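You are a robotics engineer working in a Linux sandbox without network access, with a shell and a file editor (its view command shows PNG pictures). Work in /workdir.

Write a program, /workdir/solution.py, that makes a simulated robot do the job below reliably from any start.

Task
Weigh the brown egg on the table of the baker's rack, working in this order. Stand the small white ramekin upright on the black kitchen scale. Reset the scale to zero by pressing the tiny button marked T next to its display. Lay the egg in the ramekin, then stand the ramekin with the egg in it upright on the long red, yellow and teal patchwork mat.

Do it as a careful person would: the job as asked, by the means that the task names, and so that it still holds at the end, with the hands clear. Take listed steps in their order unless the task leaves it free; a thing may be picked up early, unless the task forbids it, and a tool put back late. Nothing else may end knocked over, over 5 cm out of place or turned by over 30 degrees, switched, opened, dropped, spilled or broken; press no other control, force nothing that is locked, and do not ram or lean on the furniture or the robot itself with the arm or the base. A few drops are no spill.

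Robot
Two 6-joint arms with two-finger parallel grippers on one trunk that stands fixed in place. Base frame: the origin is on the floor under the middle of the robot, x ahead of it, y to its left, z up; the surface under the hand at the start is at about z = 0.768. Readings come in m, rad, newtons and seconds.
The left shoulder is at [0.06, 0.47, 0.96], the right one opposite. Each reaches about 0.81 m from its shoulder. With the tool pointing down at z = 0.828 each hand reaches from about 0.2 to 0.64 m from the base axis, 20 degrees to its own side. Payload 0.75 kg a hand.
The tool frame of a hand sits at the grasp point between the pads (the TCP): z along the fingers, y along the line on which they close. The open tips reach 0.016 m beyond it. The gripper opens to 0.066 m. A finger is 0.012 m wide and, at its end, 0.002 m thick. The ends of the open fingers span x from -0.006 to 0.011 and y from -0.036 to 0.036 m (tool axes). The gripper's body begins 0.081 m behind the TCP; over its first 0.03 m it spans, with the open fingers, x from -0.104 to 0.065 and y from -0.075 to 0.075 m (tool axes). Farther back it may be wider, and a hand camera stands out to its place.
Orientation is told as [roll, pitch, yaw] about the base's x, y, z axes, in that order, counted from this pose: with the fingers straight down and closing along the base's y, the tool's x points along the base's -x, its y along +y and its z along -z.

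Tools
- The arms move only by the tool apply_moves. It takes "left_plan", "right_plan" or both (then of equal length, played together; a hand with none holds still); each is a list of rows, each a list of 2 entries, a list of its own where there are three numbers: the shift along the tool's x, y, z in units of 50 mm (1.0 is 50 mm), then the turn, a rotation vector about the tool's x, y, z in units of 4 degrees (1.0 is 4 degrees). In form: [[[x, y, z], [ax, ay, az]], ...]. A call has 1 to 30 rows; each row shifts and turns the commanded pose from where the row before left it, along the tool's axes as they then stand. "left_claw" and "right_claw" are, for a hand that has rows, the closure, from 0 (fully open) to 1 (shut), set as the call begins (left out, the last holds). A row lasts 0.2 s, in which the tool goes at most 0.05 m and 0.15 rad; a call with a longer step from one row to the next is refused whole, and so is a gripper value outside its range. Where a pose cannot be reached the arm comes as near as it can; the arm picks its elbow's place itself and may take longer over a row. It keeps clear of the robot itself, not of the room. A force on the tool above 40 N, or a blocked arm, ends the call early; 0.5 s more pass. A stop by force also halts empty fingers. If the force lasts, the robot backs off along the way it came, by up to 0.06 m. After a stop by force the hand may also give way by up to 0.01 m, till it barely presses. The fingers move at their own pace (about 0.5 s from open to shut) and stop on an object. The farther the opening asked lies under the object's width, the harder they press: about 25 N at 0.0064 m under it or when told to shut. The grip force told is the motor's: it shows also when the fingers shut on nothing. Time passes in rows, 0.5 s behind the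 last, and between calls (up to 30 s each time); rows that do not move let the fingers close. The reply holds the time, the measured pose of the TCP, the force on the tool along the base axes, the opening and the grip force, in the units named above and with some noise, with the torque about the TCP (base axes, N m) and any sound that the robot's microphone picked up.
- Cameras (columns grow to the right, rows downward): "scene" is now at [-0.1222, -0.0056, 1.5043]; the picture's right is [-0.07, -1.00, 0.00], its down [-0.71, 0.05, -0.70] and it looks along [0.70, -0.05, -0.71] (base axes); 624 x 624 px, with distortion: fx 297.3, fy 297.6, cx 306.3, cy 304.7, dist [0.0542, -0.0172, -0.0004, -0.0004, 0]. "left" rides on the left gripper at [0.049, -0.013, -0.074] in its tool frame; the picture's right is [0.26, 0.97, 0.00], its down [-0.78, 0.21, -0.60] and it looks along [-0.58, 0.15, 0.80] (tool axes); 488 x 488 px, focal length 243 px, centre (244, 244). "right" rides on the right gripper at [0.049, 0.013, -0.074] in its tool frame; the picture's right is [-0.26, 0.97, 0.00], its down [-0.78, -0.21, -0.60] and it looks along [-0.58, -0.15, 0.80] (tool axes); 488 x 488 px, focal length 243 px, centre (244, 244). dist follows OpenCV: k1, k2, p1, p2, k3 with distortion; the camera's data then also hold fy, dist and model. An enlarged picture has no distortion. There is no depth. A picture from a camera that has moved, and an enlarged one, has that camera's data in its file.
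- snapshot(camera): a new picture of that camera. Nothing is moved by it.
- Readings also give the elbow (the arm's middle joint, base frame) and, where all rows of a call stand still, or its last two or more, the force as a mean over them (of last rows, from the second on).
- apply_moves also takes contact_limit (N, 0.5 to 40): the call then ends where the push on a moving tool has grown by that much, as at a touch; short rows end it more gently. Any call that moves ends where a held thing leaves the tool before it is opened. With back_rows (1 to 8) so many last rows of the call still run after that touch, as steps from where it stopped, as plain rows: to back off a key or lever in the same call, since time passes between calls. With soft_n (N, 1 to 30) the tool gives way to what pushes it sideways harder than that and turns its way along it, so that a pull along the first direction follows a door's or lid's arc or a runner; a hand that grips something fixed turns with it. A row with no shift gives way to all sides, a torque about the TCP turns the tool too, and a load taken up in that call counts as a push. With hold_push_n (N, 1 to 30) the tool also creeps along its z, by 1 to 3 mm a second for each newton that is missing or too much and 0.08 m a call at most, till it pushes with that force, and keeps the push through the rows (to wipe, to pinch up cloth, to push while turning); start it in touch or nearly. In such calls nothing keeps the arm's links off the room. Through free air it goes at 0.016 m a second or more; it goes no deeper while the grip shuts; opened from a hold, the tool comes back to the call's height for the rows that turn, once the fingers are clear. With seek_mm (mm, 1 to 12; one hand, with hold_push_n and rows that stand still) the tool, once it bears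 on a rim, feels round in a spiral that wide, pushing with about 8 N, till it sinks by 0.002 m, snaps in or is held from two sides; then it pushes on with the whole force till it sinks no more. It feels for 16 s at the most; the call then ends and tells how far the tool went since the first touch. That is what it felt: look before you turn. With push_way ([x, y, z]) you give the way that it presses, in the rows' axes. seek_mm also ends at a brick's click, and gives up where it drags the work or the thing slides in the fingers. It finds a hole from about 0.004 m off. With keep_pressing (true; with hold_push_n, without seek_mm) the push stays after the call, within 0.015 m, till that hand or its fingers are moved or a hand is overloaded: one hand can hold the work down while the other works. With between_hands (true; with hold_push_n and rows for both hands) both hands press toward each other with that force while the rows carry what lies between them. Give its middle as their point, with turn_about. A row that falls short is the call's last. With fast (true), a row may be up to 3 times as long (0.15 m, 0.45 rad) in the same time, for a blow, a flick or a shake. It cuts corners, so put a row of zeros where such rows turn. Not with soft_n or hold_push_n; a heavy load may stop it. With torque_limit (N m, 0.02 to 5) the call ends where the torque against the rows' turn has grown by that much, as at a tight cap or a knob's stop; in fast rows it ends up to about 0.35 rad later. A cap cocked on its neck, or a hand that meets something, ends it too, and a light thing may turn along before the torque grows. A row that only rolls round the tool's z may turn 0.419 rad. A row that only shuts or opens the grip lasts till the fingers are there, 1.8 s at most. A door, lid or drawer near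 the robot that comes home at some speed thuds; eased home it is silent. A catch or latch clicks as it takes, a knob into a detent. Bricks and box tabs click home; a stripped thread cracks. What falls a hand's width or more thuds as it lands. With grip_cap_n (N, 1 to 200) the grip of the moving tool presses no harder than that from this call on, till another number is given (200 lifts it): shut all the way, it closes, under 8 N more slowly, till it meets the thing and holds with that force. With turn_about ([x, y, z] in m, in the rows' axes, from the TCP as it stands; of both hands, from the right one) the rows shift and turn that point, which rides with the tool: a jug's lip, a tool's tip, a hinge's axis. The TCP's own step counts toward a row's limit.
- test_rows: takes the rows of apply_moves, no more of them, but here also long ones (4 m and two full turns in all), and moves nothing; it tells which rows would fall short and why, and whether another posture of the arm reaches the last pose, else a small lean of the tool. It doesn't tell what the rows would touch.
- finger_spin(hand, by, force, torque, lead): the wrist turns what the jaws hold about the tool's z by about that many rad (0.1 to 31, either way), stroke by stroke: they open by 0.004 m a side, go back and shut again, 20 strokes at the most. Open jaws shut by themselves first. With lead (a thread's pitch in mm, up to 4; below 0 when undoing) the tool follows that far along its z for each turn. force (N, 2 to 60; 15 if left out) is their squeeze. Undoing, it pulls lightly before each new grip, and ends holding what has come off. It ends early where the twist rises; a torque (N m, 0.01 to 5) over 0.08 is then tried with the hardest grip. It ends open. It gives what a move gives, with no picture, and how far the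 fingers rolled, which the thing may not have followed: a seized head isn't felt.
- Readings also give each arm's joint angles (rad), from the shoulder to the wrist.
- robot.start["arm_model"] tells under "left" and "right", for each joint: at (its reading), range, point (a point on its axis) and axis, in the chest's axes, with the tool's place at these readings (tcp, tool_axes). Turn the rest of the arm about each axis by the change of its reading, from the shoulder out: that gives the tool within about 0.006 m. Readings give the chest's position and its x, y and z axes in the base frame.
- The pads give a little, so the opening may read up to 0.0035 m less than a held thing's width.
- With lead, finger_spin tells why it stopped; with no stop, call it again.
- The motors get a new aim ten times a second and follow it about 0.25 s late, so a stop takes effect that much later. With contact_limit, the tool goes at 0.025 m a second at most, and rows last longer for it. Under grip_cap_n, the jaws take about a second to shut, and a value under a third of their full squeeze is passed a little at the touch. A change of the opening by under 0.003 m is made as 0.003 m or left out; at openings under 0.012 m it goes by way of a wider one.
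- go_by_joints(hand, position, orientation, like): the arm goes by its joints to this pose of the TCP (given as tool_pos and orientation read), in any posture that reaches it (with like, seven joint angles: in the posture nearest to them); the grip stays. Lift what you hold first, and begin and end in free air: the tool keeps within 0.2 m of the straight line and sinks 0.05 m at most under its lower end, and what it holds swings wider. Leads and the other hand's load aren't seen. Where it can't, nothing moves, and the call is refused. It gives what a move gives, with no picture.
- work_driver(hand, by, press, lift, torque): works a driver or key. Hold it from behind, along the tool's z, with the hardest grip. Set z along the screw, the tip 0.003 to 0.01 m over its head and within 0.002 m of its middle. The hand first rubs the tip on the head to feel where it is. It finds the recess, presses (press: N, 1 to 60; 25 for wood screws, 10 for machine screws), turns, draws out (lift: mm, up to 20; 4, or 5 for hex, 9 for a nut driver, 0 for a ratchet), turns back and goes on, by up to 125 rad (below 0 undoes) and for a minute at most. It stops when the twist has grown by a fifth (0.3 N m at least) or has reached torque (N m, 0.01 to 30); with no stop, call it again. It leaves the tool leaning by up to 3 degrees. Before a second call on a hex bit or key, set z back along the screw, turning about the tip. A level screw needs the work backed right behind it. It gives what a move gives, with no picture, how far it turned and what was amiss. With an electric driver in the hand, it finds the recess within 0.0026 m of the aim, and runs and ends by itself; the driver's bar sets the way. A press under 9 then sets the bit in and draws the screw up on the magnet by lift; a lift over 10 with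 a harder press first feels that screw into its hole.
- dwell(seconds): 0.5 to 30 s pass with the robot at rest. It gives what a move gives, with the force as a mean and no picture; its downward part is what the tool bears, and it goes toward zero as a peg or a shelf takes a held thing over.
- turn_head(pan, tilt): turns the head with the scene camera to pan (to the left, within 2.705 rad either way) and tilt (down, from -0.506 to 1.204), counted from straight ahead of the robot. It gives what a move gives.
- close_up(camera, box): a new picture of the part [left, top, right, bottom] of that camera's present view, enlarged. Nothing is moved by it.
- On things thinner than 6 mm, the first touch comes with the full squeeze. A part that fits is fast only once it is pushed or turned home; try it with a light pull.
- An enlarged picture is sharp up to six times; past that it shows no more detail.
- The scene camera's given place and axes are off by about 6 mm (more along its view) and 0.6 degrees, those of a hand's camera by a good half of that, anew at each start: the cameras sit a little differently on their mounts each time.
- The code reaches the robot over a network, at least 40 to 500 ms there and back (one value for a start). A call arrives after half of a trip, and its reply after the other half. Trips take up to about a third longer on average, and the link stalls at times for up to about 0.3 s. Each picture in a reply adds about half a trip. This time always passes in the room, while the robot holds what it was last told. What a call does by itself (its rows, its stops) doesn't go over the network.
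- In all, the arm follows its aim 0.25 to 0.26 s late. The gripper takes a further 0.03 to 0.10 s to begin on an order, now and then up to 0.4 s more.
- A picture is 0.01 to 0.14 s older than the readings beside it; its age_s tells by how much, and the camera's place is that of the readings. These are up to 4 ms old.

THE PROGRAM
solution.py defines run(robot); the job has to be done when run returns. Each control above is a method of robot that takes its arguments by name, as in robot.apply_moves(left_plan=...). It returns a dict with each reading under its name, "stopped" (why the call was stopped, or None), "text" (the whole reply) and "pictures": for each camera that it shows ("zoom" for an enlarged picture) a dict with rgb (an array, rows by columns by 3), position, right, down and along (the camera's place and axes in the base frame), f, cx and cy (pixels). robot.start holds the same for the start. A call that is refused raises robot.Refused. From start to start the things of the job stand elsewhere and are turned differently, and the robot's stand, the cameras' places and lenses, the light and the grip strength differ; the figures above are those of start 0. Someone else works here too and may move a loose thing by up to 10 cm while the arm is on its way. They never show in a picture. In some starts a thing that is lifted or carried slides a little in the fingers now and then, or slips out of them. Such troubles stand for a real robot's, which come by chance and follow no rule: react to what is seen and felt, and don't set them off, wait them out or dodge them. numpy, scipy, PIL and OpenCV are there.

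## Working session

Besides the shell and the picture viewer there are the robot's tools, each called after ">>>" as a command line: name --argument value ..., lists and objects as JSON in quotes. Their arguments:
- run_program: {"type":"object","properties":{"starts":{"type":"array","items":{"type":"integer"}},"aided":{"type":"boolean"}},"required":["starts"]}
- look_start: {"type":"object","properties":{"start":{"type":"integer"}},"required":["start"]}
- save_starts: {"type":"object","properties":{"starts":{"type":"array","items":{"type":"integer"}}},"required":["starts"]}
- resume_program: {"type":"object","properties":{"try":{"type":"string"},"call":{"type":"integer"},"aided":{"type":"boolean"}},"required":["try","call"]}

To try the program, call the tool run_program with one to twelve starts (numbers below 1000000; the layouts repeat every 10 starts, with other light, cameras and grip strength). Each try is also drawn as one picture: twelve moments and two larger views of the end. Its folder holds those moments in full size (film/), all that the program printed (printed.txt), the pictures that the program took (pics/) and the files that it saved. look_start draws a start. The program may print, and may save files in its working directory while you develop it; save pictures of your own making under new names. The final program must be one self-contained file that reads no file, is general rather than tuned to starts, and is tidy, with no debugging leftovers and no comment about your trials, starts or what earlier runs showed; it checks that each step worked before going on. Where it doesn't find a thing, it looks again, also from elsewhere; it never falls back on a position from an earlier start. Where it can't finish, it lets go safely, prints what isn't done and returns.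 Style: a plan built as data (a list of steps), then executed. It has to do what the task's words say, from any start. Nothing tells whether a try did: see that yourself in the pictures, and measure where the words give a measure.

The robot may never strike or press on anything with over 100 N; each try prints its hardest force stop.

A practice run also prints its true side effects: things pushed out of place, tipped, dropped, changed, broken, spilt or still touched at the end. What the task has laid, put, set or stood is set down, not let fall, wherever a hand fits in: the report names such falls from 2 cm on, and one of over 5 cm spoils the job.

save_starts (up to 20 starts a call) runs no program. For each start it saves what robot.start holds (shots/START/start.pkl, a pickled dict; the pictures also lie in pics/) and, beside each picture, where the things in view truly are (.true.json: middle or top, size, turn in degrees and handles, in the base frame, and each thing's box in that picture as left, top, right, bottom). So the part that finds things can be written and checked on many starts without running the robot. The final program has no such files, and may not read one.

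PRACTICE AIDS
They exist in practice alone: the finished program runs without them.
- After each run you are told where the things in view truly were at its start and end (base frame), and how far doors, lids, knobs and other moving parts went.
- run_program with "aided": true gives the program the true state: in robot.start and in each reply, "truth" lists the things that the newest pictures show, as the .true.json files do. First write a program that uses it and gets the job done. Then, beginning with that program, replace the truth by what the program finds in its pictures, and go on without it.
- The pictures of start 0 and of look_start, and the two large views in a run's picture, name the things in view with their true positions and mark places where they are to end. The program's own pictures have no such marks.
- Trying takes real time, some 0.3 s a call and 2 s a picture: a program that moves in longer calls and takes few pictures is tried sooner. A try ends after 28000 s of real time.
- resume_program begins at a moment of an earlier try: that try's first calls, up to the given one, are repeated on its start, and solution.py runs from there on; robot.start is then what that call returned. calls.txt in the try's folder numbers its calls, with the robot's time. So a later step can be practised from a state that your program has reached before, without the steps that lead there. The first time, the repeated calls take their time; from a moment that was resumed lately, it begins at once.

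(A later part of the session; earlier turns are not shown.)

```bash
cd /workdir; cat src/3_arm.py; cat src/4_scene.py
```

```text
# ---------------------------------------------------------------------------- moving

def finger(opening, side):
    """Points on the outside of one finger, in the tool's axes."""
    return np.array([[x, side * (opening / 2 + y), TIP[2] - back]
                     for back in (0, 0.004, 0.008, 0.012, 0.016, 0.022, 0.035, 0.05)
                     for x in (-0.003 - 0.336 * back, TIP[0], 0.007 + 0.206 * back)
                     for y in (0.05 * back, 0.0014 + 0.43 * back)])


def knuckle(opening, side):
    profile = [(-0.02, -0.035), (0.024, -0.037), (0.031, -0.045), (0.031, -0.06), (0.02, -0.081), (-0.03, -0.081)]
    return np.array([[x, side * (opening / 2 + y), z] for x, z in profile for y in (0.004, 0.027)])


GRIPPER_BODY = np.vstack([grid([-0.03, 0.03], np.linspace(-0.075, 0.075, 5), [-0.081, -0.11]),
                          grid([0.065], [-0.028, 0.002], [-0.074, -0.095]),
                          grid([-0.104, -0.06], [-0.022, 0.022], [-0.09, -0.14]),
                          grid([-0.035, 0.035], [-0.035, 0.035], [-0.16, -0.23])])


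def gripper(opening):
    parts = [part(opening, side) for part in (finger, knuckle) for side in (-1, 1)]
    return np.vstack(parts + [GRIPPER_BODY])


class Arm:
    """An arm whose soft joints trail their command and read a little wrong.

    A joint sticks until its command is ahead by some play, so the commands lead the path.
    error holds the offsets of the six joints and a shift, from the read pose to the true one.
    """
    play = np.array([2.7, 22, 6.5, 2.5, 3.7, 3.5]) / 1000

    def __init__(self, robot, side):
        self.robot, self.side, self.reply = robot, side, robot.start
        model = robot.start["arm_model"][side]
        points = np.array(model["point"] + [model["tcp"]]) + robot.start["chest position"]
        self.shoulder = points[1]
        self.upper, self.fore, self.hand = length(points[[3, 5, 7]] - points[[1, 3, 5]])
        self.error = np.zeros(9)
        self.bias = np.zeros(6)
        self.squeeze = FULL_SQUEEZE
        self.command = self.reading = self.read(robot.start)
        self.shoulder_end = self.joints(self.reading)[1] + model["range"][1][1] - model["at"][1]

    def read(self, reply):
        angles = Rotation.from_euler("xyz", reply[self.side + "_orientation"])
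        return Pose(np.array(reply[self.side + "_tool_pos"]), angles.as_matrix() @ pointing(0, 0))

    def place(self, joints):
        waist, shoulder, elbow = joints[:3]
        upper = turn(waist * Z) @ turn(shoulder * Y)
        fore = upper @ turn(elbow * Y)
        hand = fore @ turn(joints[3] * Z) @ turn(joints[4] * Y) @ turn(joints[5] * Z)
        links = self.upper * upper + self.fore * fore + self.hand * hand
        return Pose(self.shoulder + links[:, 2], hand)

    def joints(self, pose):
        wrist = pose.p - self.hand * pose.R[:, 2] - self.shoulder
        cosine = (wrist @ wrist - self.upper ** 2 - self.fore ** 2) / (2 * self.upper * self.fore)
        elbow = np.arccos(np.clip(cosine, -1, 1))
        shoulder = (np.arctan2(length(wrist[:2]), wrist[2])
                    - np.arctan2(self.fore * np.sin(elbow), self.upper + self.fore * np.cos(elbow)))
        hand = (turn(heading(wrist) * Z) @ turn((shoulder + elbow) * Y)).T @ pose.R
        return np.array([heading(wrist), shoulder, elbow, heading(hand[:, 2]),
                         np.arccos(np.clip(hand[2, 2], -1, 1)), np.arctan2(hand[2, 1], -hand[2, 0])])

    def true_pose(self, error):
        return self.place(self.joints(self.reading) + error[:6]).shifted(error[6:])

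    def joints_for(self, pose):
        """What the joints will read when the tool truly stands at the pose."""
        return self.joints(pose.shifted(-self.error[6:])) - self.error[:6]

    @property
    def pose(self):
        return self.true_pose(self.error)

    @property
    def opening(self):
        return self.reply[self.side + "_gripper_width"]

    def strain(self, pose):
        """A cost that soars as the elbow or the wrist straightens or a joint nears its end."""
        _, shoulder, elbow, roll, pitch, spin = self.joints_for(pose)
        room = np.maximum([self.shoulder_end + 0.01 - shoulder, elbow, pitch], 0.002)
        return (np.sum((np.array([0.05, 0.75, 0.4]) / room) ** [2, 4, 4])
                + (pitch / 1.9) ** 8 + (roll / 1.9) ** 8 + (spin / 2.3) ** 8)

    def sag(self, joints):
        """How far the joints rest from their command when friction holds nothing."""
        _, shoulder, elbow, _, pitch, _ = joints
        return self.bias + [0, 0.005 + 0.027 * np.sin(shoulder), 0.0075, 0,
                            0.0036 * np.sin(shoulder + elbow + pitch), 0]

    def send(self, commands, opening=None):
        """Run the commanded poses as rows. A call that ends early raises Trouble."""
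        rows = []
        for command in commands:
            for pose in between(self.command, command, 0.048, 0.145):
                step = self.command.inverse() @ pose
                rows.append([(step.p / 0.05).tolist(), (turn_vector(step.R) / (4 * DEG)).tolist()])
                self.command = pose
        options = {"grip_cap_n": self.squeeze}
        if opening is not None:
            options[self.side + "_claw"] = float(np.clip(1 - opening / OPEN, 0, 1))
        for first in range(0, len(rows), 30):
            self.reply = self.robot.apply_moves(**{self.side + "_plan": rows[first:first + 30]}, **options)
            self.reading = self.read(self.reply)
            reason = self.reply["stopped"] or next((key for key in self.reply if "out of reach" in key), None)
            if reason:
                joints = self.joints(self.reading)
                self.command = self.place(joints - self.sag(joints))
                raise Trouble(f"the {self.side} arm stopped: {reason}")

    def follow(self, path, opening=None, learn=True):
        """Go along a path of true poses, and come to rest with the joints amid their play."""
        joints = self.joints(self.reading)
        lead = self.joints(self.command) - joints + self.sag(joints)
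        commands = []
        for pose in path:
            step = self.joints_for(pose) - joints
            joints = joints + step
            lead = np.clip(lead + step * self.play / 0.0012, -self.play, self.play)
            commands.append(self.place(joints - self.sag(joints) + lead))
        self.send(commands + commands[-1:] * 3 + [self.place(joints - self.sag(joints))], opening)
        if learn:
            miss = np.clip(self.joints(self.reading) - joints, -0.006, 0.006)
            self.bias += 0.35 * miss * (abs(lead) == self.play)

    def go(self, goal, step=0.02, opening=None, learn=True):
        self.follow(between(self.pose, goal, step, 5 * step), opening, learn)

    def settle(self, goal, tolerance, step=0.02, opening=None):
        """Go to the goal, and mend what is left over."""
        self.go(goal, step, opening)
        for _ in range(4):
            if length(self.pose.p - goal.p) < tolerance:
                return
            self.go(Pose(goal.p, self.pose.R), 0.004)
        if length(self.pose.p - goal.p) > tolerance + 0.004:
            raise Trouble("the hand doesn't get to its place")

    def realign(self):
        """Set the commanded pose outright, in free air; at first and after a stop it is only guessed."""
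        angles = Rotation.from_matrix(self.command.R @ pointing(0, 0).T).as_euler("xyz")
        self.reply = self.robot.go_by_joints(hand=self.side, position=self.command.p.tolist(),
                                             orientation=angles.tolist(),
                                             like=list(self.reply[self.side + "_joint angles"]))
        self.reading = self.read(self.reply)
        self.bias[:] = 0
        if self.reply["stopped"]:
            raise Trouble(f"the {self.side} arm stopped: {self.reply['stopped']}")

    def shut(self):
        """Shut the fingers, and return the opening that they come to."""
        self.send([self.command], 0)
        return self.opening


# ---------------------------------------------------------------------------- keeping track

def spread(shift, height, tilt, yaw):
    return np.array([shift, shift, height, tilt, tilt, yaw])


JOINT_SPREAD = np.array([0.5, 0.5, 0.5, 2.0, 2.0, 2.0]) * DEG
HAND_SPREAD = np.r_[JOINT_SPREAD, 0.015, 0.012, 0.004]
TABLE_AREA = grid(np.arange(0.2, 0.9, 0.004), np.arange(-0.55, 0.55, 0.004))


def finger_edges(opening):
    """Points along the edges of both fingertips, and the way that each edge runs."""
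    points, ways = [], []
    for side in (-1, 1):
        front, back = (np.array([x, side * opening / 2, TIP[2]]) for x in (0.007, -0.0029))
        for start, way in [(front, back - front), (back, 0.02 * np.array([-0.336, side * 0.087, -1])),
                           (front + side * 0.0014 * Y, 0.02 * np.array([0.206, side * 0.429, -1]))]:
            points += [start + share * way for share in np.linspace(0.15, 0.85, 12)]
            ways += [unit(way)] * 12
    return np.array(points), np.array(ways)


class Scene:
    """Where the things are. One Kalman filter joins their poses and the hand's error.

    A held thing has the pose grip in the tool's axes; an egg in the ramekin has the pose
    nested in the ramekin's.
    """

    def __init__(self, robot, arm):
        self.robot, self.arm = robot, arm
        self.scale, self.ramekin, self.egg = self.things = [Scale(), Ramekin(), Egg()]
        self.mat, self.rack = Mat(), Rack()
        self.held = self.grip = self.nested = self.head = None
        self.told_mount = self.mount = (arm.reading.inverse()
                                        @ View.told_pose(robot.start["pictures"][arm.side]))
        self.mount_agreement = 0.4
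        self.head_gains, self.hand_gains = white_balance(robot.start["pictures"]["scene"]), np.ones(3)
        self.tried = []
        self.doubt = np.diag(np.r_[HAND_SPREAD, np.ones(18)] ** 2)
        self.looked_from = arm.joints(arm.reading)

    def slot(self, thing):
        first = 9 + 6 * self.things.index(thing)
        return slice(first, first + 6)

    def others(self, thing):
        return [other for other in (self.ramekin, self.egg) if other is not thing and other.pose]

    @property
    def missing(self):
        return [thing for thing in [self.mat, self.rack] + self.things if not thing.pose]

    def carry_along(self):
        if self.held:
            self.held.pose = self.arm.pose @ self.grip
        if self.nested and self.ramekin.pose:
            self.egg.pose = self.ramekin.pose @ self.nested

    def relocate(self, thing, pose, shift):
        """Take a new pose for a thing, good to about shift, and forget what was known of it."""
        thing.pose, slot = pose, self.slot(thing)
        height, tilt = (0.0005, 0.003) if thing.lies_level(pose) else (0.0015, 0.1)
        self.doubt[slot] = self.doubt[:, slot] = 0
        self.doubt[slot, slot] = np.diag(spread(shift, height, tilt, thing.yaw_spread) ** 2)
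        if thing is self.egg and self.over_ramekin(pose.p):
            self.nested = Pose(NEST, self.ramekin.pose.R.T @ pose.R)
        self.carry_along()

    def distrust_hand(self):
        self.doubt[:9, :9] += np.diag((HAND_SPREAD / 2) ** 2)

    # What stands on what.

    def floors(self, thing, pose):
        """The heights at which a thing may rest, highest first, each with a test of the place."""
        if thing is self.ramekin and not thing.lies_level(pose):
            return [(TABLE_Z + RAMEKIN_R * np.sin(pose.lean), lambda point: True)]
        floors = [(TABLE_Z, lambda point: True)]
        if thing is not self.scale:
            if self.mat.pose:
                floors.append((self.mat.rests_at, lambda point: self.mat.margin(point) > -RAMEKIN_R))
            if self.scale.pose:
                floors.append((self.scale.rests_at, lambda point: self.scale.margin(point) > 0))
        if thing is self.egg and self.ramekin.pose:
            floors.append((self.ramekin.pose(NEST)[2] - EGG_B, self.over_ramekin))
        return [(height + thing.rests_at - TABLE_Z, test) for height, test in floors[::-1]]

    def over_ramekin(self, point):
        return self.ramekin.pose and length(flat(point - self.ramekin.pose(NEST))) < 0.015

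    def rested(self, thing, pose, eye=None):
        """The pose at which the thing rests on something: right below, or as seen from the eye."""
        eye = pose.p + Z if eye is None else eye
        for height, test in self.floors(thing, pose):
            point = eye + (pose.p - eye) * (height - eye[2]) / (pose.p[2] - eye[2])
            if test(point):
                return Pose(point, turn(pose.yaw * Z) if thing.lies_level(pose) else pose.R)

    def release(self):
        """Note that the held thing has come to rest right below the hand."""
        self.carry_along()
        thing, self.held = self.held, None
        self.relocate(thing, self.rested(thing, thing.pose), 0.004)

    # The head camera.

    def aim_head(self, pan):
        self.robot.turn_head(pan=pan, tilt=0.85)
        self.head = View(self.robot.snapshot(camera="scene")["pictures"]["scene"], self.head_gains)

    def head_view(self, point, zoom):
        size = np.array(self.head.free.shape[::-1])
        half = size.min() / zoom / 2
        centre = np.clip(self.head.pixels(point), half, size - half)
        box = np.r_[centre - half, centre + half].round().astype(int).tolist()
        return View(self.robot.close_up(camera="scene", box=box)["pictures"]["zoom"], self.head_gains)

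    def find_furniture(self, view, things):
        for thing in things:
            sighting = thing.find(view)
            thing.pose = sighting.pose if sighting else thing.pose

    def survey(self):
        """Find the things anew. The scale, the ramekin or the egg has no pose afterwards if it isn't seen."""
        self.find_furniture(self.head_view(np.array([0.52, 0, TABLE_Z]), 1.8), [self.mat, self.rack])
        view_at = lru_cache()(lambda y: self.head_view(np.array([0.5, y, TABLE_Z]), 3.1))
        for thing in self.things:
            if thing is self.egg and self.ramekin.pose and self.check_nest(self.head_view(self.ramekin.pose.p, 6)):
                break
            if not any(self.confirm(thing, view) or self.search(thing, view)
                       for view in map(view_at, (0.12, -0.25, 0.4))):
                thing.pose = None

    def check_nest(self, view):
        """Whether the egg is in the ramekin."""
        if self.ramekin.looks_filled(view):
            self.nested = self.nested or Pose(NEST, turn(np.pi / 2 * Y))
            self.carry_along()
        elif self.nested:
            self.nested = self.egg.pose = None
        return self.nested

    def confirm(self, thing, view):
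        """Whether the thing is still where it was thought to be."""
        if not thing.pose:
            return False
        others, slot = self.others(thing), self.slot(thing)
        sighting = thing.refine(view, thing.pose, spread(0.006, 0.006, 0.01, 0.1), others)
        self.doubt[slot, slot] += np.diag(spread(0.002, 0, 0, 0.01) ** 2)
        return (thing.credible(view, sighting, others) and sighting.support > 0.6
                and length(sighting.pose.p - thing.pose.p) < 0.008)

    def search(self, thing, view, shift=0.005):
        """Look for the thing all over the table."""
        area = TABLE_AREA
        if self.rack.pose:
            points = np.c_[area, np.full(len(area), TABLE_Z + 0.02)]
            area = area[(self.rack.distance(points) > 0) & (self.rack.table_margin(points) > -0.02)]
        sighting = thing.search(view, area, self.others(thing) if thing is self.egg else ())
        if sighting:
            self.relocate(thing, self.rested(thing, sighting.pose, view.camera.p), shift)
        return sighting

    def display_reads_zero(self):
        """True or False, or None if the display can't be read."""
        view = self.head_view(self.scale.pose.p, 6)
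        sighting = self.scale.track(view, 0.02, spread(0.02, 0.001, 0.001, 0.1))
        return sighting and self.scale.reads_zero(view, sighting.pose)

    # The hand camera.

    def hand_picture(self, box=None):
        side = self.arm.side
        picture = (self.robot.close_up(camera=side, box=box)["pictures"]["zoom"] if box
                   else self.robot.snapshot(camera=side)["pictures"][side])
        self.arm.reading = View.told_pose(picture) @ self.told_mount.inverse()
        return picture

    def calibrate(self):
        """Fit the camera's place on the gripper to the open fingertips, dark against the robot's platform."""
        picture = self.hand_picture([110, 70, 370, 330])
        self.hand_gains = white_balance(picture)
        view = View(picture, self.hand_gains, self.told_mount)
        points, ways = finger_edges(OPEN)
        middles = np.repeat([finger(OPEN, side).mean(0) for side in (-1, 1)], len(points) // 2, 0)
        ground, change = tinted(0.65 * np.median(view.rgb), (-2, 2), (-2, 2)), np.zeros(6)
        for reach in (36, 24, 14, 8, 4, 3):
            camera = self.told_mount.nudged(change)
            pixels = view.pixels(points, camera)
            normals = unit(view.pixels(points + 0.001 * ways, camera) - pixels)[:, ::-1] * [1, -1]
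            normals *= np.sign(np.sum(normals * (view.pixels(middles, camera) - pixels), 1))[:, None]
            pixels, found = find_edges(view, pixels, normals, reach, ground)
            edges = Edges(points[found], pixels[found], normals[found])

            def misses(values):
                return edges.misses(view, Pose(np.zeros(3)), self.told_mount.nudged(values))

            change, _ = robust_fit(misses, change, np.diag(9 / spread(0.004, 0.004, 0.007, 0.007) ** 2), reach / 3)
        agreement = np.sum(abs(misses(change)) < 1.5) / len(points)
        if agreement > self.mount_agreement:
            self.mount, self.mount_agreement = self.told_mount.nudged(change), agreement
        return agreement > 0.8

    def hand_view(self):
        view = View(self.hand_picture(), self.hand_gains, self.mount)
        for side, part in product((-1, 1), (finger, knuckle)):
            view.cover(part(self.arm.opening, side))
        view.camera = self.arm.pose @ self.mount
        self.carry_along()
        return view

    def search_by_hand(self):
        view = self.hand_view()
        self.find_furniture(view, [thing for thing in (self.mat, self.rack) if not thing.pose])
        for thing in self.things:
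            if not thing.pose and self.search(thing, view, 0.02) and thing is self.ramekin:
                self.check_nest(view)

    def look(self, reach=0.035):
        """Take a picture with the hand camera, learn from it, and return the things that it shows."""
        view = self.hand_view()
        joints = self.arm.joints(self.arm.reading)
        drift = min(0.03 + 0.4 * length(joints - self.looked_from), 0.5) * np.r_[JOINT_SPREAD, [0.003] * 3]
        self.doubt[:9, :9] += np.diag(drift ** 2)
        self.looked_from = joints
        seen = [self.held] if self.held and self.check_grip(view) else []
        for thing in self.things:
            if thing is not self.held and not (thing is self.egg and self.nested) and self.locate(thing, view, reach):
                seen.append(thing)
                view.camera = self.arm.pose @ self.mount
        return seen

    def check_grip(self, view):
        sighting = self.held.track(view, 0.012, spread(0.006, 0.006, 0.15, 0.15), self.others(self.held))
        if sighting:
            self.grip = self.arm.pose.inverse() @ sighting.pose
            self.carry_along()
        return sighting

    def locate(self, thing, view, reach):
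        turns = np.sqrt(np.diag(self.doubt)[self.slot(thing)][3:] + 0.04 ** 2)
        sighting = thing.track(view, reach, np.r_[[0.02] * 3, turns], self.others(thing))
        if not sighting:
            return False
        if sighting.pose.R[:, 0] @ thing.pose.R[:, 0] < 0:
            thing.pose = Pose(thing.pose.p, thing.pose.R @ turn(np.pi * Z))
        if not self.fuse(thing, view, sighting.pose):
            self.relocate(thing, self.rested(thing, sighting.pose), 0.03)
            return self.fuse(thing, view, sighting.pose)
        return True

    def fuse(self, thing, view, seen):
        """Correct the hand and the things by one sighting, unless that would be too big a surprise."""
        slot = self.slot(thing)
        points, normals = thing.outline(view, seen)
        clear = thing.unhidden(view, seen(points), self.others(thing))
        edges = Edges(points[clear], view.pixels(seen(points[clear])), normals[clear])

        def misses(values):
            camera = self.arm.true_pose(self.arm.error + values[:9]) @ self.mount
            return edges.misses(view, thing.pose.nudged(values[slot]), camera) / 3

        information = np.linalg.inv(self.doubt)
        change, known = robust_fit(misses, np.zeros(len(information)), information, 1000)
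        if change @ information @ change > 25:
            return False
        self.doubt = np.linalg.inv(known)
        self.arm.error += change[:9]
        for each in self.things:
            each.pose = each.pose and each.pose.nudged(change[self.slot(each)])
        self.carry_along()
        return True

    # Room to move.

    def crowding(self, points, berth, spared=()):
        """A cost that soars as a cloud of points comes nearer than berth to anything."""
        spared = [*spared, self.held]
        if self.nested and self.ramekin in spared:
            spared.append(self.egg)
        ground = TABLE_Z + MAT_H * (self.mat.margin(points) > -RAMEKIN_R if self.mat.pose else 0)
        gaps = [points[..., 2] - ground] + ([self.rack.distance(points) - 0.006] if self.rack.pose else [])
        gaps += [thing.distance(points) for thing in self.things if thing.pose and thing not in spared]
        return sum((berth / np.maximum(gap.min(-1), 0.001)) ** 3 for gap in gaps)

    def effort(self, pose, opening, spared=()):
        """The cost of working at a pose, with room to rise from it. What was tried before costs more."""
        points = pose(np.vstack([gripper(opening), GRIPPER_BODY + 0.025 * pose.R[2] - 0.025 * Z]))
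        again = sum(np.exp(-(length(pose.p - old.p) / 0.03) ** 2) * max(pose.R[:, 1] @ old.R[:, 1], 0) ** 12
                    for old in self.tried)
        return self.arm.strain(pose) + self.crowding(points, 0.009, spared) + 6 * again

    def standoff(self, goal):
        """A pose back from the goal, to look from; nearer where the shelf is in the way."""
        poses = [goal.shifted(0.025 * Z - back * goal.R[:, 2]) for back in (0.05, 0.04, 0.03, 0.025)]
        return next((pose for pose in poses if self.rack.distance(pose(GRIPPER_BODY)).min() > 0.025), poses[-1])

    def route(self, goal, berth):
        """The easiest of some paths to the goal, each rising just enough to keep a berth."""
        arm, start = self.arm, self.arm.pose
        shape = np.vstack([gripper(arm.opening)] + ([self.grip(self.held.hull[::5])] if self.held else []))
        middle, lifts = start.toward(goal, 0.5), np.arange(0, 0.1, 0.004)
        dip = min(start.p[2], goal.p[2]) - middle.p[2]
        detours = np.vstack([np.zeros(3), dip * Z, circle(0.06, dip, 6), circle(0.13, dip, 6)])
        by_joints = arm.place((arm.joints_for(start) + arm.joints_for(goal)) / 2).R
        routes = []
        for detour, axes in product(detours, [middle.R] if self.held is self.ramekin else [middle.R, by_joints]):
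            via = Pose(middle.p + detour, axes)
            path = [start] + between(start, via, 0.018, 0.12) + between(via, goal, 0.018, 0.12)
            costs = np.array([self.crowding(pose(shape) + lifts[:, None, None] * Z, berth) for pose in path])
            least = lifts[(costs + 2 * lifts / berth).argmin(1)]
            apart = abs(np.subtract.outer(*[np.arange(len(path))] * 2))
            rise = (least - 0.012 * apart).max(1)
            path = [pose.shifted(height * Z) for pose, height in zip(path, rise)]
            worst = max(arm.strain(pose) + self.crowding(pose(shape), berth / 2) for pose in path[1:])
            jerk = abs(np.diff([arm.joints_for(pose) for pose in path], axis=0)).max()
            routes.append((worst + (jerk / 0.6) ** 4 + 100 * rise.max() + 15 * length(flat(detour)), path))
            if routes[-1][0] < 1.5 + arm.strain(start) + arm.strain(goal):
                break
        cost, path = min(routes, key=lambda route: route[0])
        if cost > 200:
            raise Trouble("there is no free way")
        return between(start, path[0], 0.01, 0.1) + path[1:-1] + between(path[-1], goal, 0.01, 0.1)
```

```bash
cd /workdir; cat src/5_job.py; cat src/6_plan.py; cat dev/trace.py dev/run2.py; cat build.sh
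```

```text
# ---------------------------------------------------------------------------- doing

PARKING = {"left": Pose(np.array([0.25, 0.33, 0.99]), pointing(-30 * DEG, 0)),
           "right": Pose(np.array([0.25, -0.42, 1.02]), pointing(0, 0))}
FINGERTIP_VIEWS = [Pose(np.array([x, y, 0.95]), pointing(azimuth * DEG, tilt * DEG))
                   for x, y, azimuth, tilt in [(0.04, 0.14, -95, -15), (0.07, 0.06, -120, -5), (0.05, 0.1, -70, -30)]]
LOOKOUTS = [Pose(np.array([0.33, y, 0.93]), pointing(azimuth * DEG, 0))
            for y, azimuth in [(0.25, 0), (0.1, 0), (-0.05, -20)]]
WALL_R = (RAMEKIN_R + RAMEKIN_INNER_R) / 2
EGG_HOLD = TIP - 0.007 * Z
EGG_FORCE = 10
EGG_SKEW = 25 * DEG


def cheapest(options, what):
    """The choice of the cheapest (cost, choice) pair, unless even that one is too hard."""
    cost, choice = min(options, key=lambda option: option[0], default=(np.inf, None))
    if cost > 150:
        raise Trouble(f"there is no way to {what}")
    return choice


def holding(axes, point, at):
    """The tool pose with these axes that brings a point of the tool to a place."""
    return Pose(at - axes @ point, axes)


class Job:
    def __init__(self, robot):
        self.arm, self.spare = Arm(robot, "left"), Arm(robot, "right")
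        self.scene = Scene(robot, self.arm)
        self.scale, self.ramekin, self.egg = self.scene.things
        self.prepared = False
        self.taken_from = None
        self.presses = 0
        self.tared = self.weighed = False

    def prepare(self):
        self.spare.go(PARKING["right"], 0.035)
        self.arm.realign()
        for pose in FINGERTIP_VIEWS:
            self.arm.go(pose, 0.035, OPEN)
            if self.scene.calibrate():
                break
        self.arm.go(PARKING["left"], 0.035)
        self.scene.aim_head(0.0)
        self.prepared = True

    # How far the job has got.

    def take_stock(self):
        """Find everything, if need be from other places, and read the scale."""
        scene = self.scene
        scene.survey()
        for pan in (0.3, -0.3, 0.0):
            if scene.missing:
                scene.aim_head(pan)
                scene.survey()
        if scene.missing:
            for pose in LOOKOUTS:
                if scene.missing:
                    self.travel(pose, OPEN)
                    scene.search_by_hand()
            self.park()
        if scene.missing:
            raise Trouble(f"the {scene.missing[0].name} isn't found")
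        if self.ramekin_on_scale() and self.presses and not self.weighed:
            zero = scene.display_reads_zero()
            if scene.nested:
                self.weighed = self.tared and zero is not True
            else:
                self.tared = zero is True

    def ramekin_on_scale(self):
        spot = self.scale.pose.local(self.ramekin.pose.p) - PAN
        return self.weighed or abs(spot[:2]).max() < PAN_HALF - RAMEKIN_R

    def scale_tared(self):
        return self.tared

    def egg_weighed(self):
        return self.weighed and self.scene.nested

    def ramekin_on_mat(self):
        return self.scene.mat.margin(self.ramekin.pose.p) > 0.005

    # Moves that all steps share.

    def outward(self, point):
        return heading(point - self.arm.shoulder)

    def travel(self, goal, opening=None):
        self.arm.follow(self.scene.route(goal, 0.011 if self.scene.held else 0.02), opening)

    def park(self):
        self.travel(PARKING["left"])

    def see(self, thing):
        """Look at a thing with the hand camera, and return how far it is from where it was thought.

        A full hand follows a thing that has been moved; an empty one leaves it to a new survey.
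        """
        scene = self.scene
        place, before = thing.pose.p, self.arm.pose.local(thing.pose.p)
        seen = thing in scene.look() or (scene.held and thing in scene.look(0.12))
        if not seen or (not scene.held and length(thing.pose.p - place) > 0.02):
            raise Trouble(f"the {thing.name} isn't where it was")
        return length(self.arm.pose.local(thing.pose.p) - before)

    def close_in(self, thing, choose, opening, height):
        """Bring the hand to a height above the pose that choose gives, and return that pose."""
        goal = choose()
        try:
            for _ in range(4):
                self.travel(self.scene.standoff(goal), OPEN)
                self.see(thing)
                last, goal = goal, choose()
                offset = goal.p - thing.pose.p
                if length(goal.p - last.p) < 0.02:
                    self.arm.settle(goal.shifted(height * Z), 0.003, opening=opening)
                    if self.see(thing) < 0.008:
                        return Pose(thing.pose.p + offset, goal.R)
            raise Trouble(f"the {thing.name} doesn't stay put")
        finally:
            self.scene.tried.append(goal)

    def take(self, thing, force, widths):
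        """Shut the fingers, lift a little, and make sure that the thing came along."""
        arm, scene = self.arm, self.scene
        self.taken_from = thing.pose
        arm.squeeze = force
        arm.shut()
        scene.held, scene.grip = thing, arm.pose.inverse() @ thing.pose
        if widths[0] < arm.opening < widths[1]:
            arm.settle(arm.pose.shifted(0.014 * Z), 0.004, 0.005)
        if not widths[0] < arm.opening < widths[1]:
            self.let_go()
            raise Trouble(f"the {thing.name} isn't in the fingers")
        scene.look()

    def let_go(self, slack=0.007):
        """Open no wider than needed, sparing an egg beside the finger, and draw the hand up."""
        arm, scene = self.arm, self.scene
        beside_egg = scene.held is self.ramekin and scene.nested
        goal = arm.pose.shifted(0.002 * self.off_wall(arm.pose) if beside_egg else 0)
        scene.release()
        arm.go(goal, opening=np.clip(arm.opening + slack, 0.015, OPEN), learn=False)
        arm.squeeze = FULL_SQUEEZE
        arm.go(goal.shifted(0.03 * Z), 0.006)

    def placings(self, grip, places, spared):
        """Ways to bring a held thing to any of the (cost, point) places, keeping its lean to the tool."""
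        level = grip.inverse()
        azimuth = heading(np.cross(level.R[:, 1], Z))
        for (cost, point), swing in product(places, np.arange(-45, 46, 15) * DEG):
            pose = Pose(point, turn((self.outward(point) + swing - azimuth) * Z)) @ level
            yield cost + swing ** 2 + self.scene.effort(pose, 0.02, spared), pose

    # After trouble.

    def put_down(self, where_it_was):
        """Set down what is held, where it was taken or else right below."""
        arm, scene, thing = self.arm, self.scene, self.scene.held
        if where_it_was:
            self.travel((self.taken_from @ scene.grip.inverse()).shifted(0.014 * Z))
        scene.carry_along()
        drop = thing.pose.p - scene.rested(thing, thing.pose).p
        arm.go(arm.pose.shifted(-drop - 0.002 * Z), 0.004, learn=False)
        self.let_go()

    def withdraw(self):
        """Draw the hand back from the rack without a plan, as when there seems to be no free way."""
        pose = self.arm.pose
        clear = pose.shifted(np.clip(TABLE_Z + 0.1 - pose.p[2], 0, 0.03) * Z)
        self.arm.go(clear, 0.008, learn=False)
        self.arm.go(clear.shifted(0.06 * unit(flat(self.arm.shoulder - pose.p))), 0.015, learn=False)

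    def recover(self, refused):
        """Get the hand empty and parked."""
        arm, scene = self.arm, self.scene
        scene.distrust_hand()
        for attempt in range(4):
            try:
                if scene.held and arm.shut() < 0.003:
                    self.let_go()
                if scene.held:
                    self.put_down(where_it_was=attempt == 0)
                if attempt or arm.pose.p[2] < TABLE_Z + 0.07:
                    self.withdraw()
                self.park()
                arm.realign()
                return
            except (Trouble, refused) as trouble:
                print("While making room:", trouble)

    # The ramekin.

    def pan_places(self):
        spots = np.vstack([np.zeros(3), circle(0.015, count=4)])
        return [(60 * length(spot), self.scale.pose(PAN + spot)) for spot in spots]

    def mat_places(self):
        mat = self.scene.mat
        spots = mat.pose(grid(np.arange(-0.19, 0.2, 0.01), [-0.012, 0, 0.012], [0]))
        spots = spots[np.argsort(length(spots - self.arm.shoulder))[:18]]
        return [((0.028 / max(mat.margin(spot), 0.001)) ** 4, spot) for spot in spots]

    def rim_grasp(self, azimuth, tilt, side, depth):
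        axes = pointing(azimuth - self.ramekin.pose.yaw, tilt)
        wall = side * WALL_R * axes[:, 1] + (RAMEKIN_H - depth / 2) * Z
        return self.ramekin.pose @ holding(axes, TIP - depth / 2 / np.cos(tilt) * Z, wall)

    def off_wall(self, pose):
        """The way along the closing line that leads out of the ramekin."""
        return unit((pose.p - self.ramekin.pose.p) @ pose.R[:, 1] * pose.R[:, 1])

    def choose_rim_grasp(self, places, depth):
        """A grasp of the wall that suits the places too; with the egg inside, beside the egg."""
        ramekin, options = self.ramekin, []
        for tilt, side in product(np.arange(0, 46, 5) * DEG, (-1, 1)):
            grip = self.rim_grasp(0, tilt, side, depth).inverse() @ ramekin.pose
            later = min(cost for cost, _ in self.placings(grip, places, [ramekin]))
            for swing in np.arange(-100, 101, 10) * DEG:
                pose = self.rim_grasp(self.outward(ramekin.pose.p) + swing, tilt, side, depth)
                cost = later + swing ** 2 / 2 + 2 * tilt ** 2 + self.scene.effort(pose, 0.03, [ramekin])
                if self.scene.nested:
                    gap = self.egg.distance(pose(finger(0.012, -side))).min()
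                    cost += (max(0.002 - gap, 0) / 0.0012) ** 2
                options.append((cost, pose))
        return cheapest(options, "take the ramekin")

    def take_ramekin(self, places):
        arm, scene, ramekin = self.arm, self.scene, self.ramekin
        depth, opening, tolerance = (0.011, 0.021, 0.0015) if scene.nested else (0.018, 0.032, 0.003)
        grasp = self.close_in(ramekin, lambda: self.choose_rim_grasp(places(self), depth), opening, 0.032)
        arm.settle(grasp.shifted((depth + 0.006) * Z), tolerance, 0.004)
        arm.go(grasp, 0.003, learn=False)
        self.take(ramekin, FULL_SQUEEZE, (0.003, 0.014))
        if scene.grip.local(TIP)[2] > RAMEKIN_H - 0.0035:
            raise Trouble("the fingers have too little of the rim")

    def stand_ramekin(self, places):
        arm, scene = self.arm, self.scene

        def choose():
            return cheapest(self.placings(scene.grip, places(self), []), "stand the ramekin there")

        self.travel(choose().shifted(0.014 * Z))
        scene.look()
        goal = choose()
        arm.settle(goal.shifted(0.008 * Z), 0.003, 0.01)
        arm.go(goal.shifted(-0.004 * Z), 0.003, learn=False)
        self.let_go(0.007 if scene.nested else 0.02)

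    # The button.

    def choose_press(self):
        button = self.scale.pose(BUTTON)
        options = []
        for swing, tilt in product(np.arange(-60, 61, 15) * DEG, np.arange(0, 31, 5) * DEG):
            pose = holding(pointing(self.outward(button) + swing, tilt), TIP, button)
            options.append((swing ** 2 + 8 * tilt ** 2 + self.scene.effort(pose, 0, [self.scale]), pose))
        return cheapest(options, "press the button")

    def press_tare(self):
        arm = self.arm
        touch = self.close_in(self.scale, self.choose_press, 0.05, 0.02)
        arm.shut()
        arm.settle(touch.shifted(0.006 * Z), 0.0012, 0.005)
        self.presses += 1
        arm.go(touch.shifted(-0.011 * min(self.presses, 4) * Z), 0.003, learn=False)
        arm.go(touch.shifted(0.025 * Z), 0.008, learn=False)

    # The egg.

    def egg_releases(self, grip):
        """Ways to hold the egg in the ramekin's mouth. It is as long as that is wide, so it must slant."""
        nest = self.ramekin.pose.p + NEST
        for swing, tilt in product(np.arange(-45, 46, 15) * DEG, np.arange(-20, 46, 5) * DEG):
            pose = holding(pointing(self.outward(nest) + swing, tilt), grip.p, nest)
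            slant = np.arcsin(abs((pose @ grip).R[2, 0]))
            cost = ((slant - 45 * DEG) / (8 * DEG)) ** 2 + 4 * swing ** 2 + 2 * tilt ** 2
            yield cost + self.scene.effort(pose, 0.05, [self.ramekin, self.egg]), pose

    def choose_egg_grasp(self):
        """Across the egg's waist if that can be reached, else askew, in order to fetch it nearer."""
        egg, options = self.egg, []
        far = length(egg.pose.p - self.arm.shoulder) > 0.74
        for tilt in (np.arange(40, 61, 2.5) if far else np.arange(0, 61, 5)) * DEG:
            grip = holding(pointing(0, tilt), EGG_HOLD, np.zeros(3)).inverse()
            later = min(cost for cost, _ in self.egg_releases(grip))
            for skew, short in product(np.arange(-180, 180, 7.5) * DEG, (0, 0.003, 0.006) if far else (0,)):
                if abs(wrap(egg.pose.yaw + skew - self.outward(egg.pose.p))) < 100 * DEG:
                    askew, stagger = abs(wrap(skew, np.pi)), abs(np.sin(2 * skew))
                    hold = EGG_HOLD + (short - 0.004 * stagger * np.sin(tilt)) * Z + short / 2 * X
                    pose = holding(pointing(egg.pose.yaw + skew, tilt), hold, egg.pose.p)
                    cost = 8 * stagger ** 2 + (short / 0.0015) ** 2 + (later if askew < EGG_SKEW else 20)
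                    options.append((cost + 2 * tilt ** 2 + self.scene.effort(pose, OPEN, [egg]), pose))
        return cheapest(options, "take the egg")

    def take_egg(self):
        for _ in range(3):
            grasp = self.close_in(self.egg, self.choose_egg_grasp, OPEN, 0.025)
            self.arm.settle(grasp, 0.002, 0.005)
            self.scene.look()
            self.take(self.egg, EGG_FORCE, (0.034, 0.061))
            if self.arm.opening < 2 * EGG_B + 0.004:
                return
            self.fetch_egg()
        raise Trouble("the egg can't be taken by its waist")

    def choose_egg_berth(self):
        """A free place on the table where the egg will lie end-on to the arm."""
        scene, grip, options = self.scene, self.scene.grip, []
        level = turn(-self.egg.pose.yaw * Z) @ self.arm.pose.R
        level = turn(np.cross((level @ grip.R)[:, 0], X)) @ level
        spots = np.c_[TABLE_AREA, np.full(len(TABLE_AREA), self.egg.rests_at)][::7]
        room = np.min([scene.rack.table_margin(spots), scene.rack.distance(spots) - 0.02,
                       -self.scale.margin(spots), -scene.mat.margin(spots) - RAMEKIN_R + 0.02], 0)
        costs = ((0.05 / np.maximum(room, 0.001)) ** 4 + ((length(spots - self.arm.shoulder) - 0.63) / 0.03) ** 2
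                 + 10 * length(spots - self.egg.pose.p))
        for i, swing, end, roll in product(np.argsort(costs)[:40:4], np.arange(-45, 46, 15) * DEG, (0, np.pi),
                                           np.arange(-30, 31, 15) * DEG):
            axes = turn((self.outward(spots[i]) + swing + end) * Z) @ turn(roll * X) @ level
            pose = holding(axes, grip.p, spots[i])
            options.append((costs[i] + 8 * swing ** 2 + roll ** 2 + scene.effort(pose, OPEN), pose))
        return cheapest(options, "lay the egg down nearer")

    def fetch_egg(self):
        goal = self.choose_egg_berth()
        self.travel(goal.shifted(0.012 * Z))
        self.arm.go(goal.shifted(-0.002 * Z), 0.003, learn=False)
        self.let_go(0.02)

    def egg_over_ramekin(self, axes):
        """The pose with the held egg in the ramekin's mouth and the fingertips just above the rim.

        Opened inside the ramekin, the fingers would wedge.
        """
        pose = holding(axes, self.scene.grip.p, self.ramekin.pose(NEST))
        lowest = pose(gripper(self.arm.opening))[:, 2].min()
        return pose.shifted((self.ramekin.pose.p[2] + RAMEKIN_H - lowest) * Z)

    def choose_egg_release(self):
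        return cheapest(self.egg_releases(self.scene.grip), "lay the egg in the ramekin")

    def lay_egg(self):
        arm = self.arm
        for _ in range(3):
            axes = self.choose_egg_release().R
            self.travel(self.egg_over_ramekin(axes).shifted(0.032 * Z))
            if self.see(self.ramekin) < 0.015:
                break
        arm.settle(self.egg_over_ramekin(axes).shifted(0.022 * Z), 0.0015, 0.008)
        self.see(self.ramekin)
        if not self.ramekin_on_scale():
            raise Trouble("the ramekin has left the scale")
        arm.settle(self.egg_over_ramekin(axes), 0.002, 0.003)
        self.scene.look()
        self.let_go()


# ---------------------------------------------------------------------------- the plan

class Step(NamedTuple):
    words: str
    actions: list
    done: Callable


PLAN = [
    Step("stand the ramekin on the scale",
         [(Job.take_ramekin, Job.pan_places), (Job.stand_ramekin, Job.pan_places)], Job.ramekin_on_scale),
    Step("reset the scale to zero",
         [(Job.press_tare,)], Job.scale_tared),
    Step("lay the egg in the ramekin",
         [(Job.take_egg,), (Job.lay_egg,)], Job.egg_weighed),
    Step("stand the ramekin with the egg on the mat",
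         [(Job.take_ramekin, Job.mat_places), (Job.stand_ramekin, Job.mat_places)], Job.ramekin_on_mat),
]
ROUNDS = 14


def run(robot):
    """Look, do the first step that isn't done, and look again, until all are done."""
    job = Job(robot)
    undone = PLAN
    for rounds_left in reversed(range(ROUNDS)):
        try:
            if not job.prepared:
                job.prepare()
            job.take_stock()
            undone = list(dropwhile(lambda step: step.done(job), PLAN))
            if not undone or not rounds_left:
                break
            print("Next:", undone[0].words)
            for action, *arguments in undone[0].actions:
                action(job, *arguments)
            job.park()
        except (Trouble, robot.Refused) as trouble:
            print("Trouble:", trouble)
            job.recover(robot.Refused)
    print("Not done: " + "; ".join(step.words for step in undone) if undone else "All steps are done.")
np.set_printoptions(suppress=True, linewidth=200, precision=1)
def _wrap(cls, name, after):
    f = getattr(cls, name)
    def g(self, *a, **k):
        t0 = time.process_time()
        r = f(self, *a, **k); after(self, r, time.process_time() - t0, *a, **k); return r
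    setattr(cls, name, g)
def _n(robot): return robot.i if isinstance(robot, Replay) else len(robot.log) - 1
_out = open('trace.txt', 'w')
def say(*a): print(*a, file=_out, flush=True)
def _follow(s, r, dt, path, *a, **k):
    g = path[-1]
    say(_n(s.robot), s.side[0], 'move', len(path), g.p * 1000, 'miss', (s.pose.p - g.p) * 1000, 'q', ((s.joints(s.reading) - s.joints_for(g)) * 1000).round(), 'F', s.reply[s.side + '_force'], 'w', s.opening, 't', s.reply['time'])
_wrap(Arm, 'follow', _follow)
_wrap(Arm, 'shut', lambda s, r, dt, *a: say(_n(s.robot), 'grip', s.squeeze, r, s.reply['left_finger_force']))
def _show(t): return f"{t.name} {t.pose.p * 1000} y{t.pose.yaw / DEG:.0f} t{np.arccos(np.clip(t.pose.R[2, 2], -1, 1)) / DEG:.0f}" if t.pose else t.name + ' none'
_wrap(Scene, 'look', lambda s, r, dt, *a: say(_n(s.robot), f'look {dt:.1f}s', [_show(t) for t in r], 'e', s.arm.error[:6] / DEG, s.arm.error[6:] * 1000, (s.grip.p * 1000, round(s.grip.local(TIP)[2] * 1000, 1)) if s.held else ''))
_wrap(Scene, 'survey', lambda s, r, dt, *a: say(_n(s.robot), f'survey {dt:.1f}s', [_show(t) for t in s.things + [s.mat, s.rack]]))
_wrap(Scene, 'calibrate', lambda s, r, dt: say(_n(s.robot), 'calibrate', r, round(s.mount_agreement, 2), (s.mount.p - s.told_mount.p) * 1000))
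_wrap(Scene, 'display_reads_zero', lambda s, r, dt: say(_n(s.robot), 'zero?', r))
_wrap(Scene, 'route', lambda s, r, dt, g, b: say(f'  route {dt:.1f}s top', round(max(p.p[2] for p in r), 3)))
def _pose(s, r, dt, *a):
    say(f'  choose {dt:.1f}s az', round(heading(np.cross(r.R[:, 1], Z)) / DEG), 'tilt', round(np.arccos(-r.R[2, 2]) / DEG), 'q', s.arm.joints_for(r).round(2).tolist())
for _name in [n for n in dir(Job) if n.startswith('choose')]: _wrap(Job, _name, _pose)
def _filled(s, r, dt, view):
    crown = np.vstack([circle(radius, NEST[2] + 0.01) for radius in (0.006, 0.011, 0.016)])
    wall = circle(RAMEKIN_R, RAMEKIN_H / 2)
    wall = wall[np.argsort(length(s.pose(wall) - view.camera.p))[:20]]
    crown, wall = (tones(view.colours(view.pixels(s.pose(points))))[1] for points in (crown, wall))
    say('  filled', r, round(float(np.percentile(crown, 75) - np.median(wall)), 3))
_wrap(Ramekin, 'looks_filled', _filled)
_run = run
import builtins
def print(*a, **k):
    builtins.print(*a, **k)
    if 'file' not in k: builtins.print('##', *a, file=_out, flush=True)
def run(robot):
    if not isinstance(robot, Replay): robot = Logged(robot)
    try: _run(robot)
    finally:
        if isinstance(robot, Logged): robot.save()
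#!/bin/sh
# usage: build.sh [dev run file]
cd /workdir
if [ -n "$1" ]; then cat src/*.py dev/log.py "$1" > solution.py; else cat src/*.py > solution.py; fi
python3 -m py_compile solution.py
```

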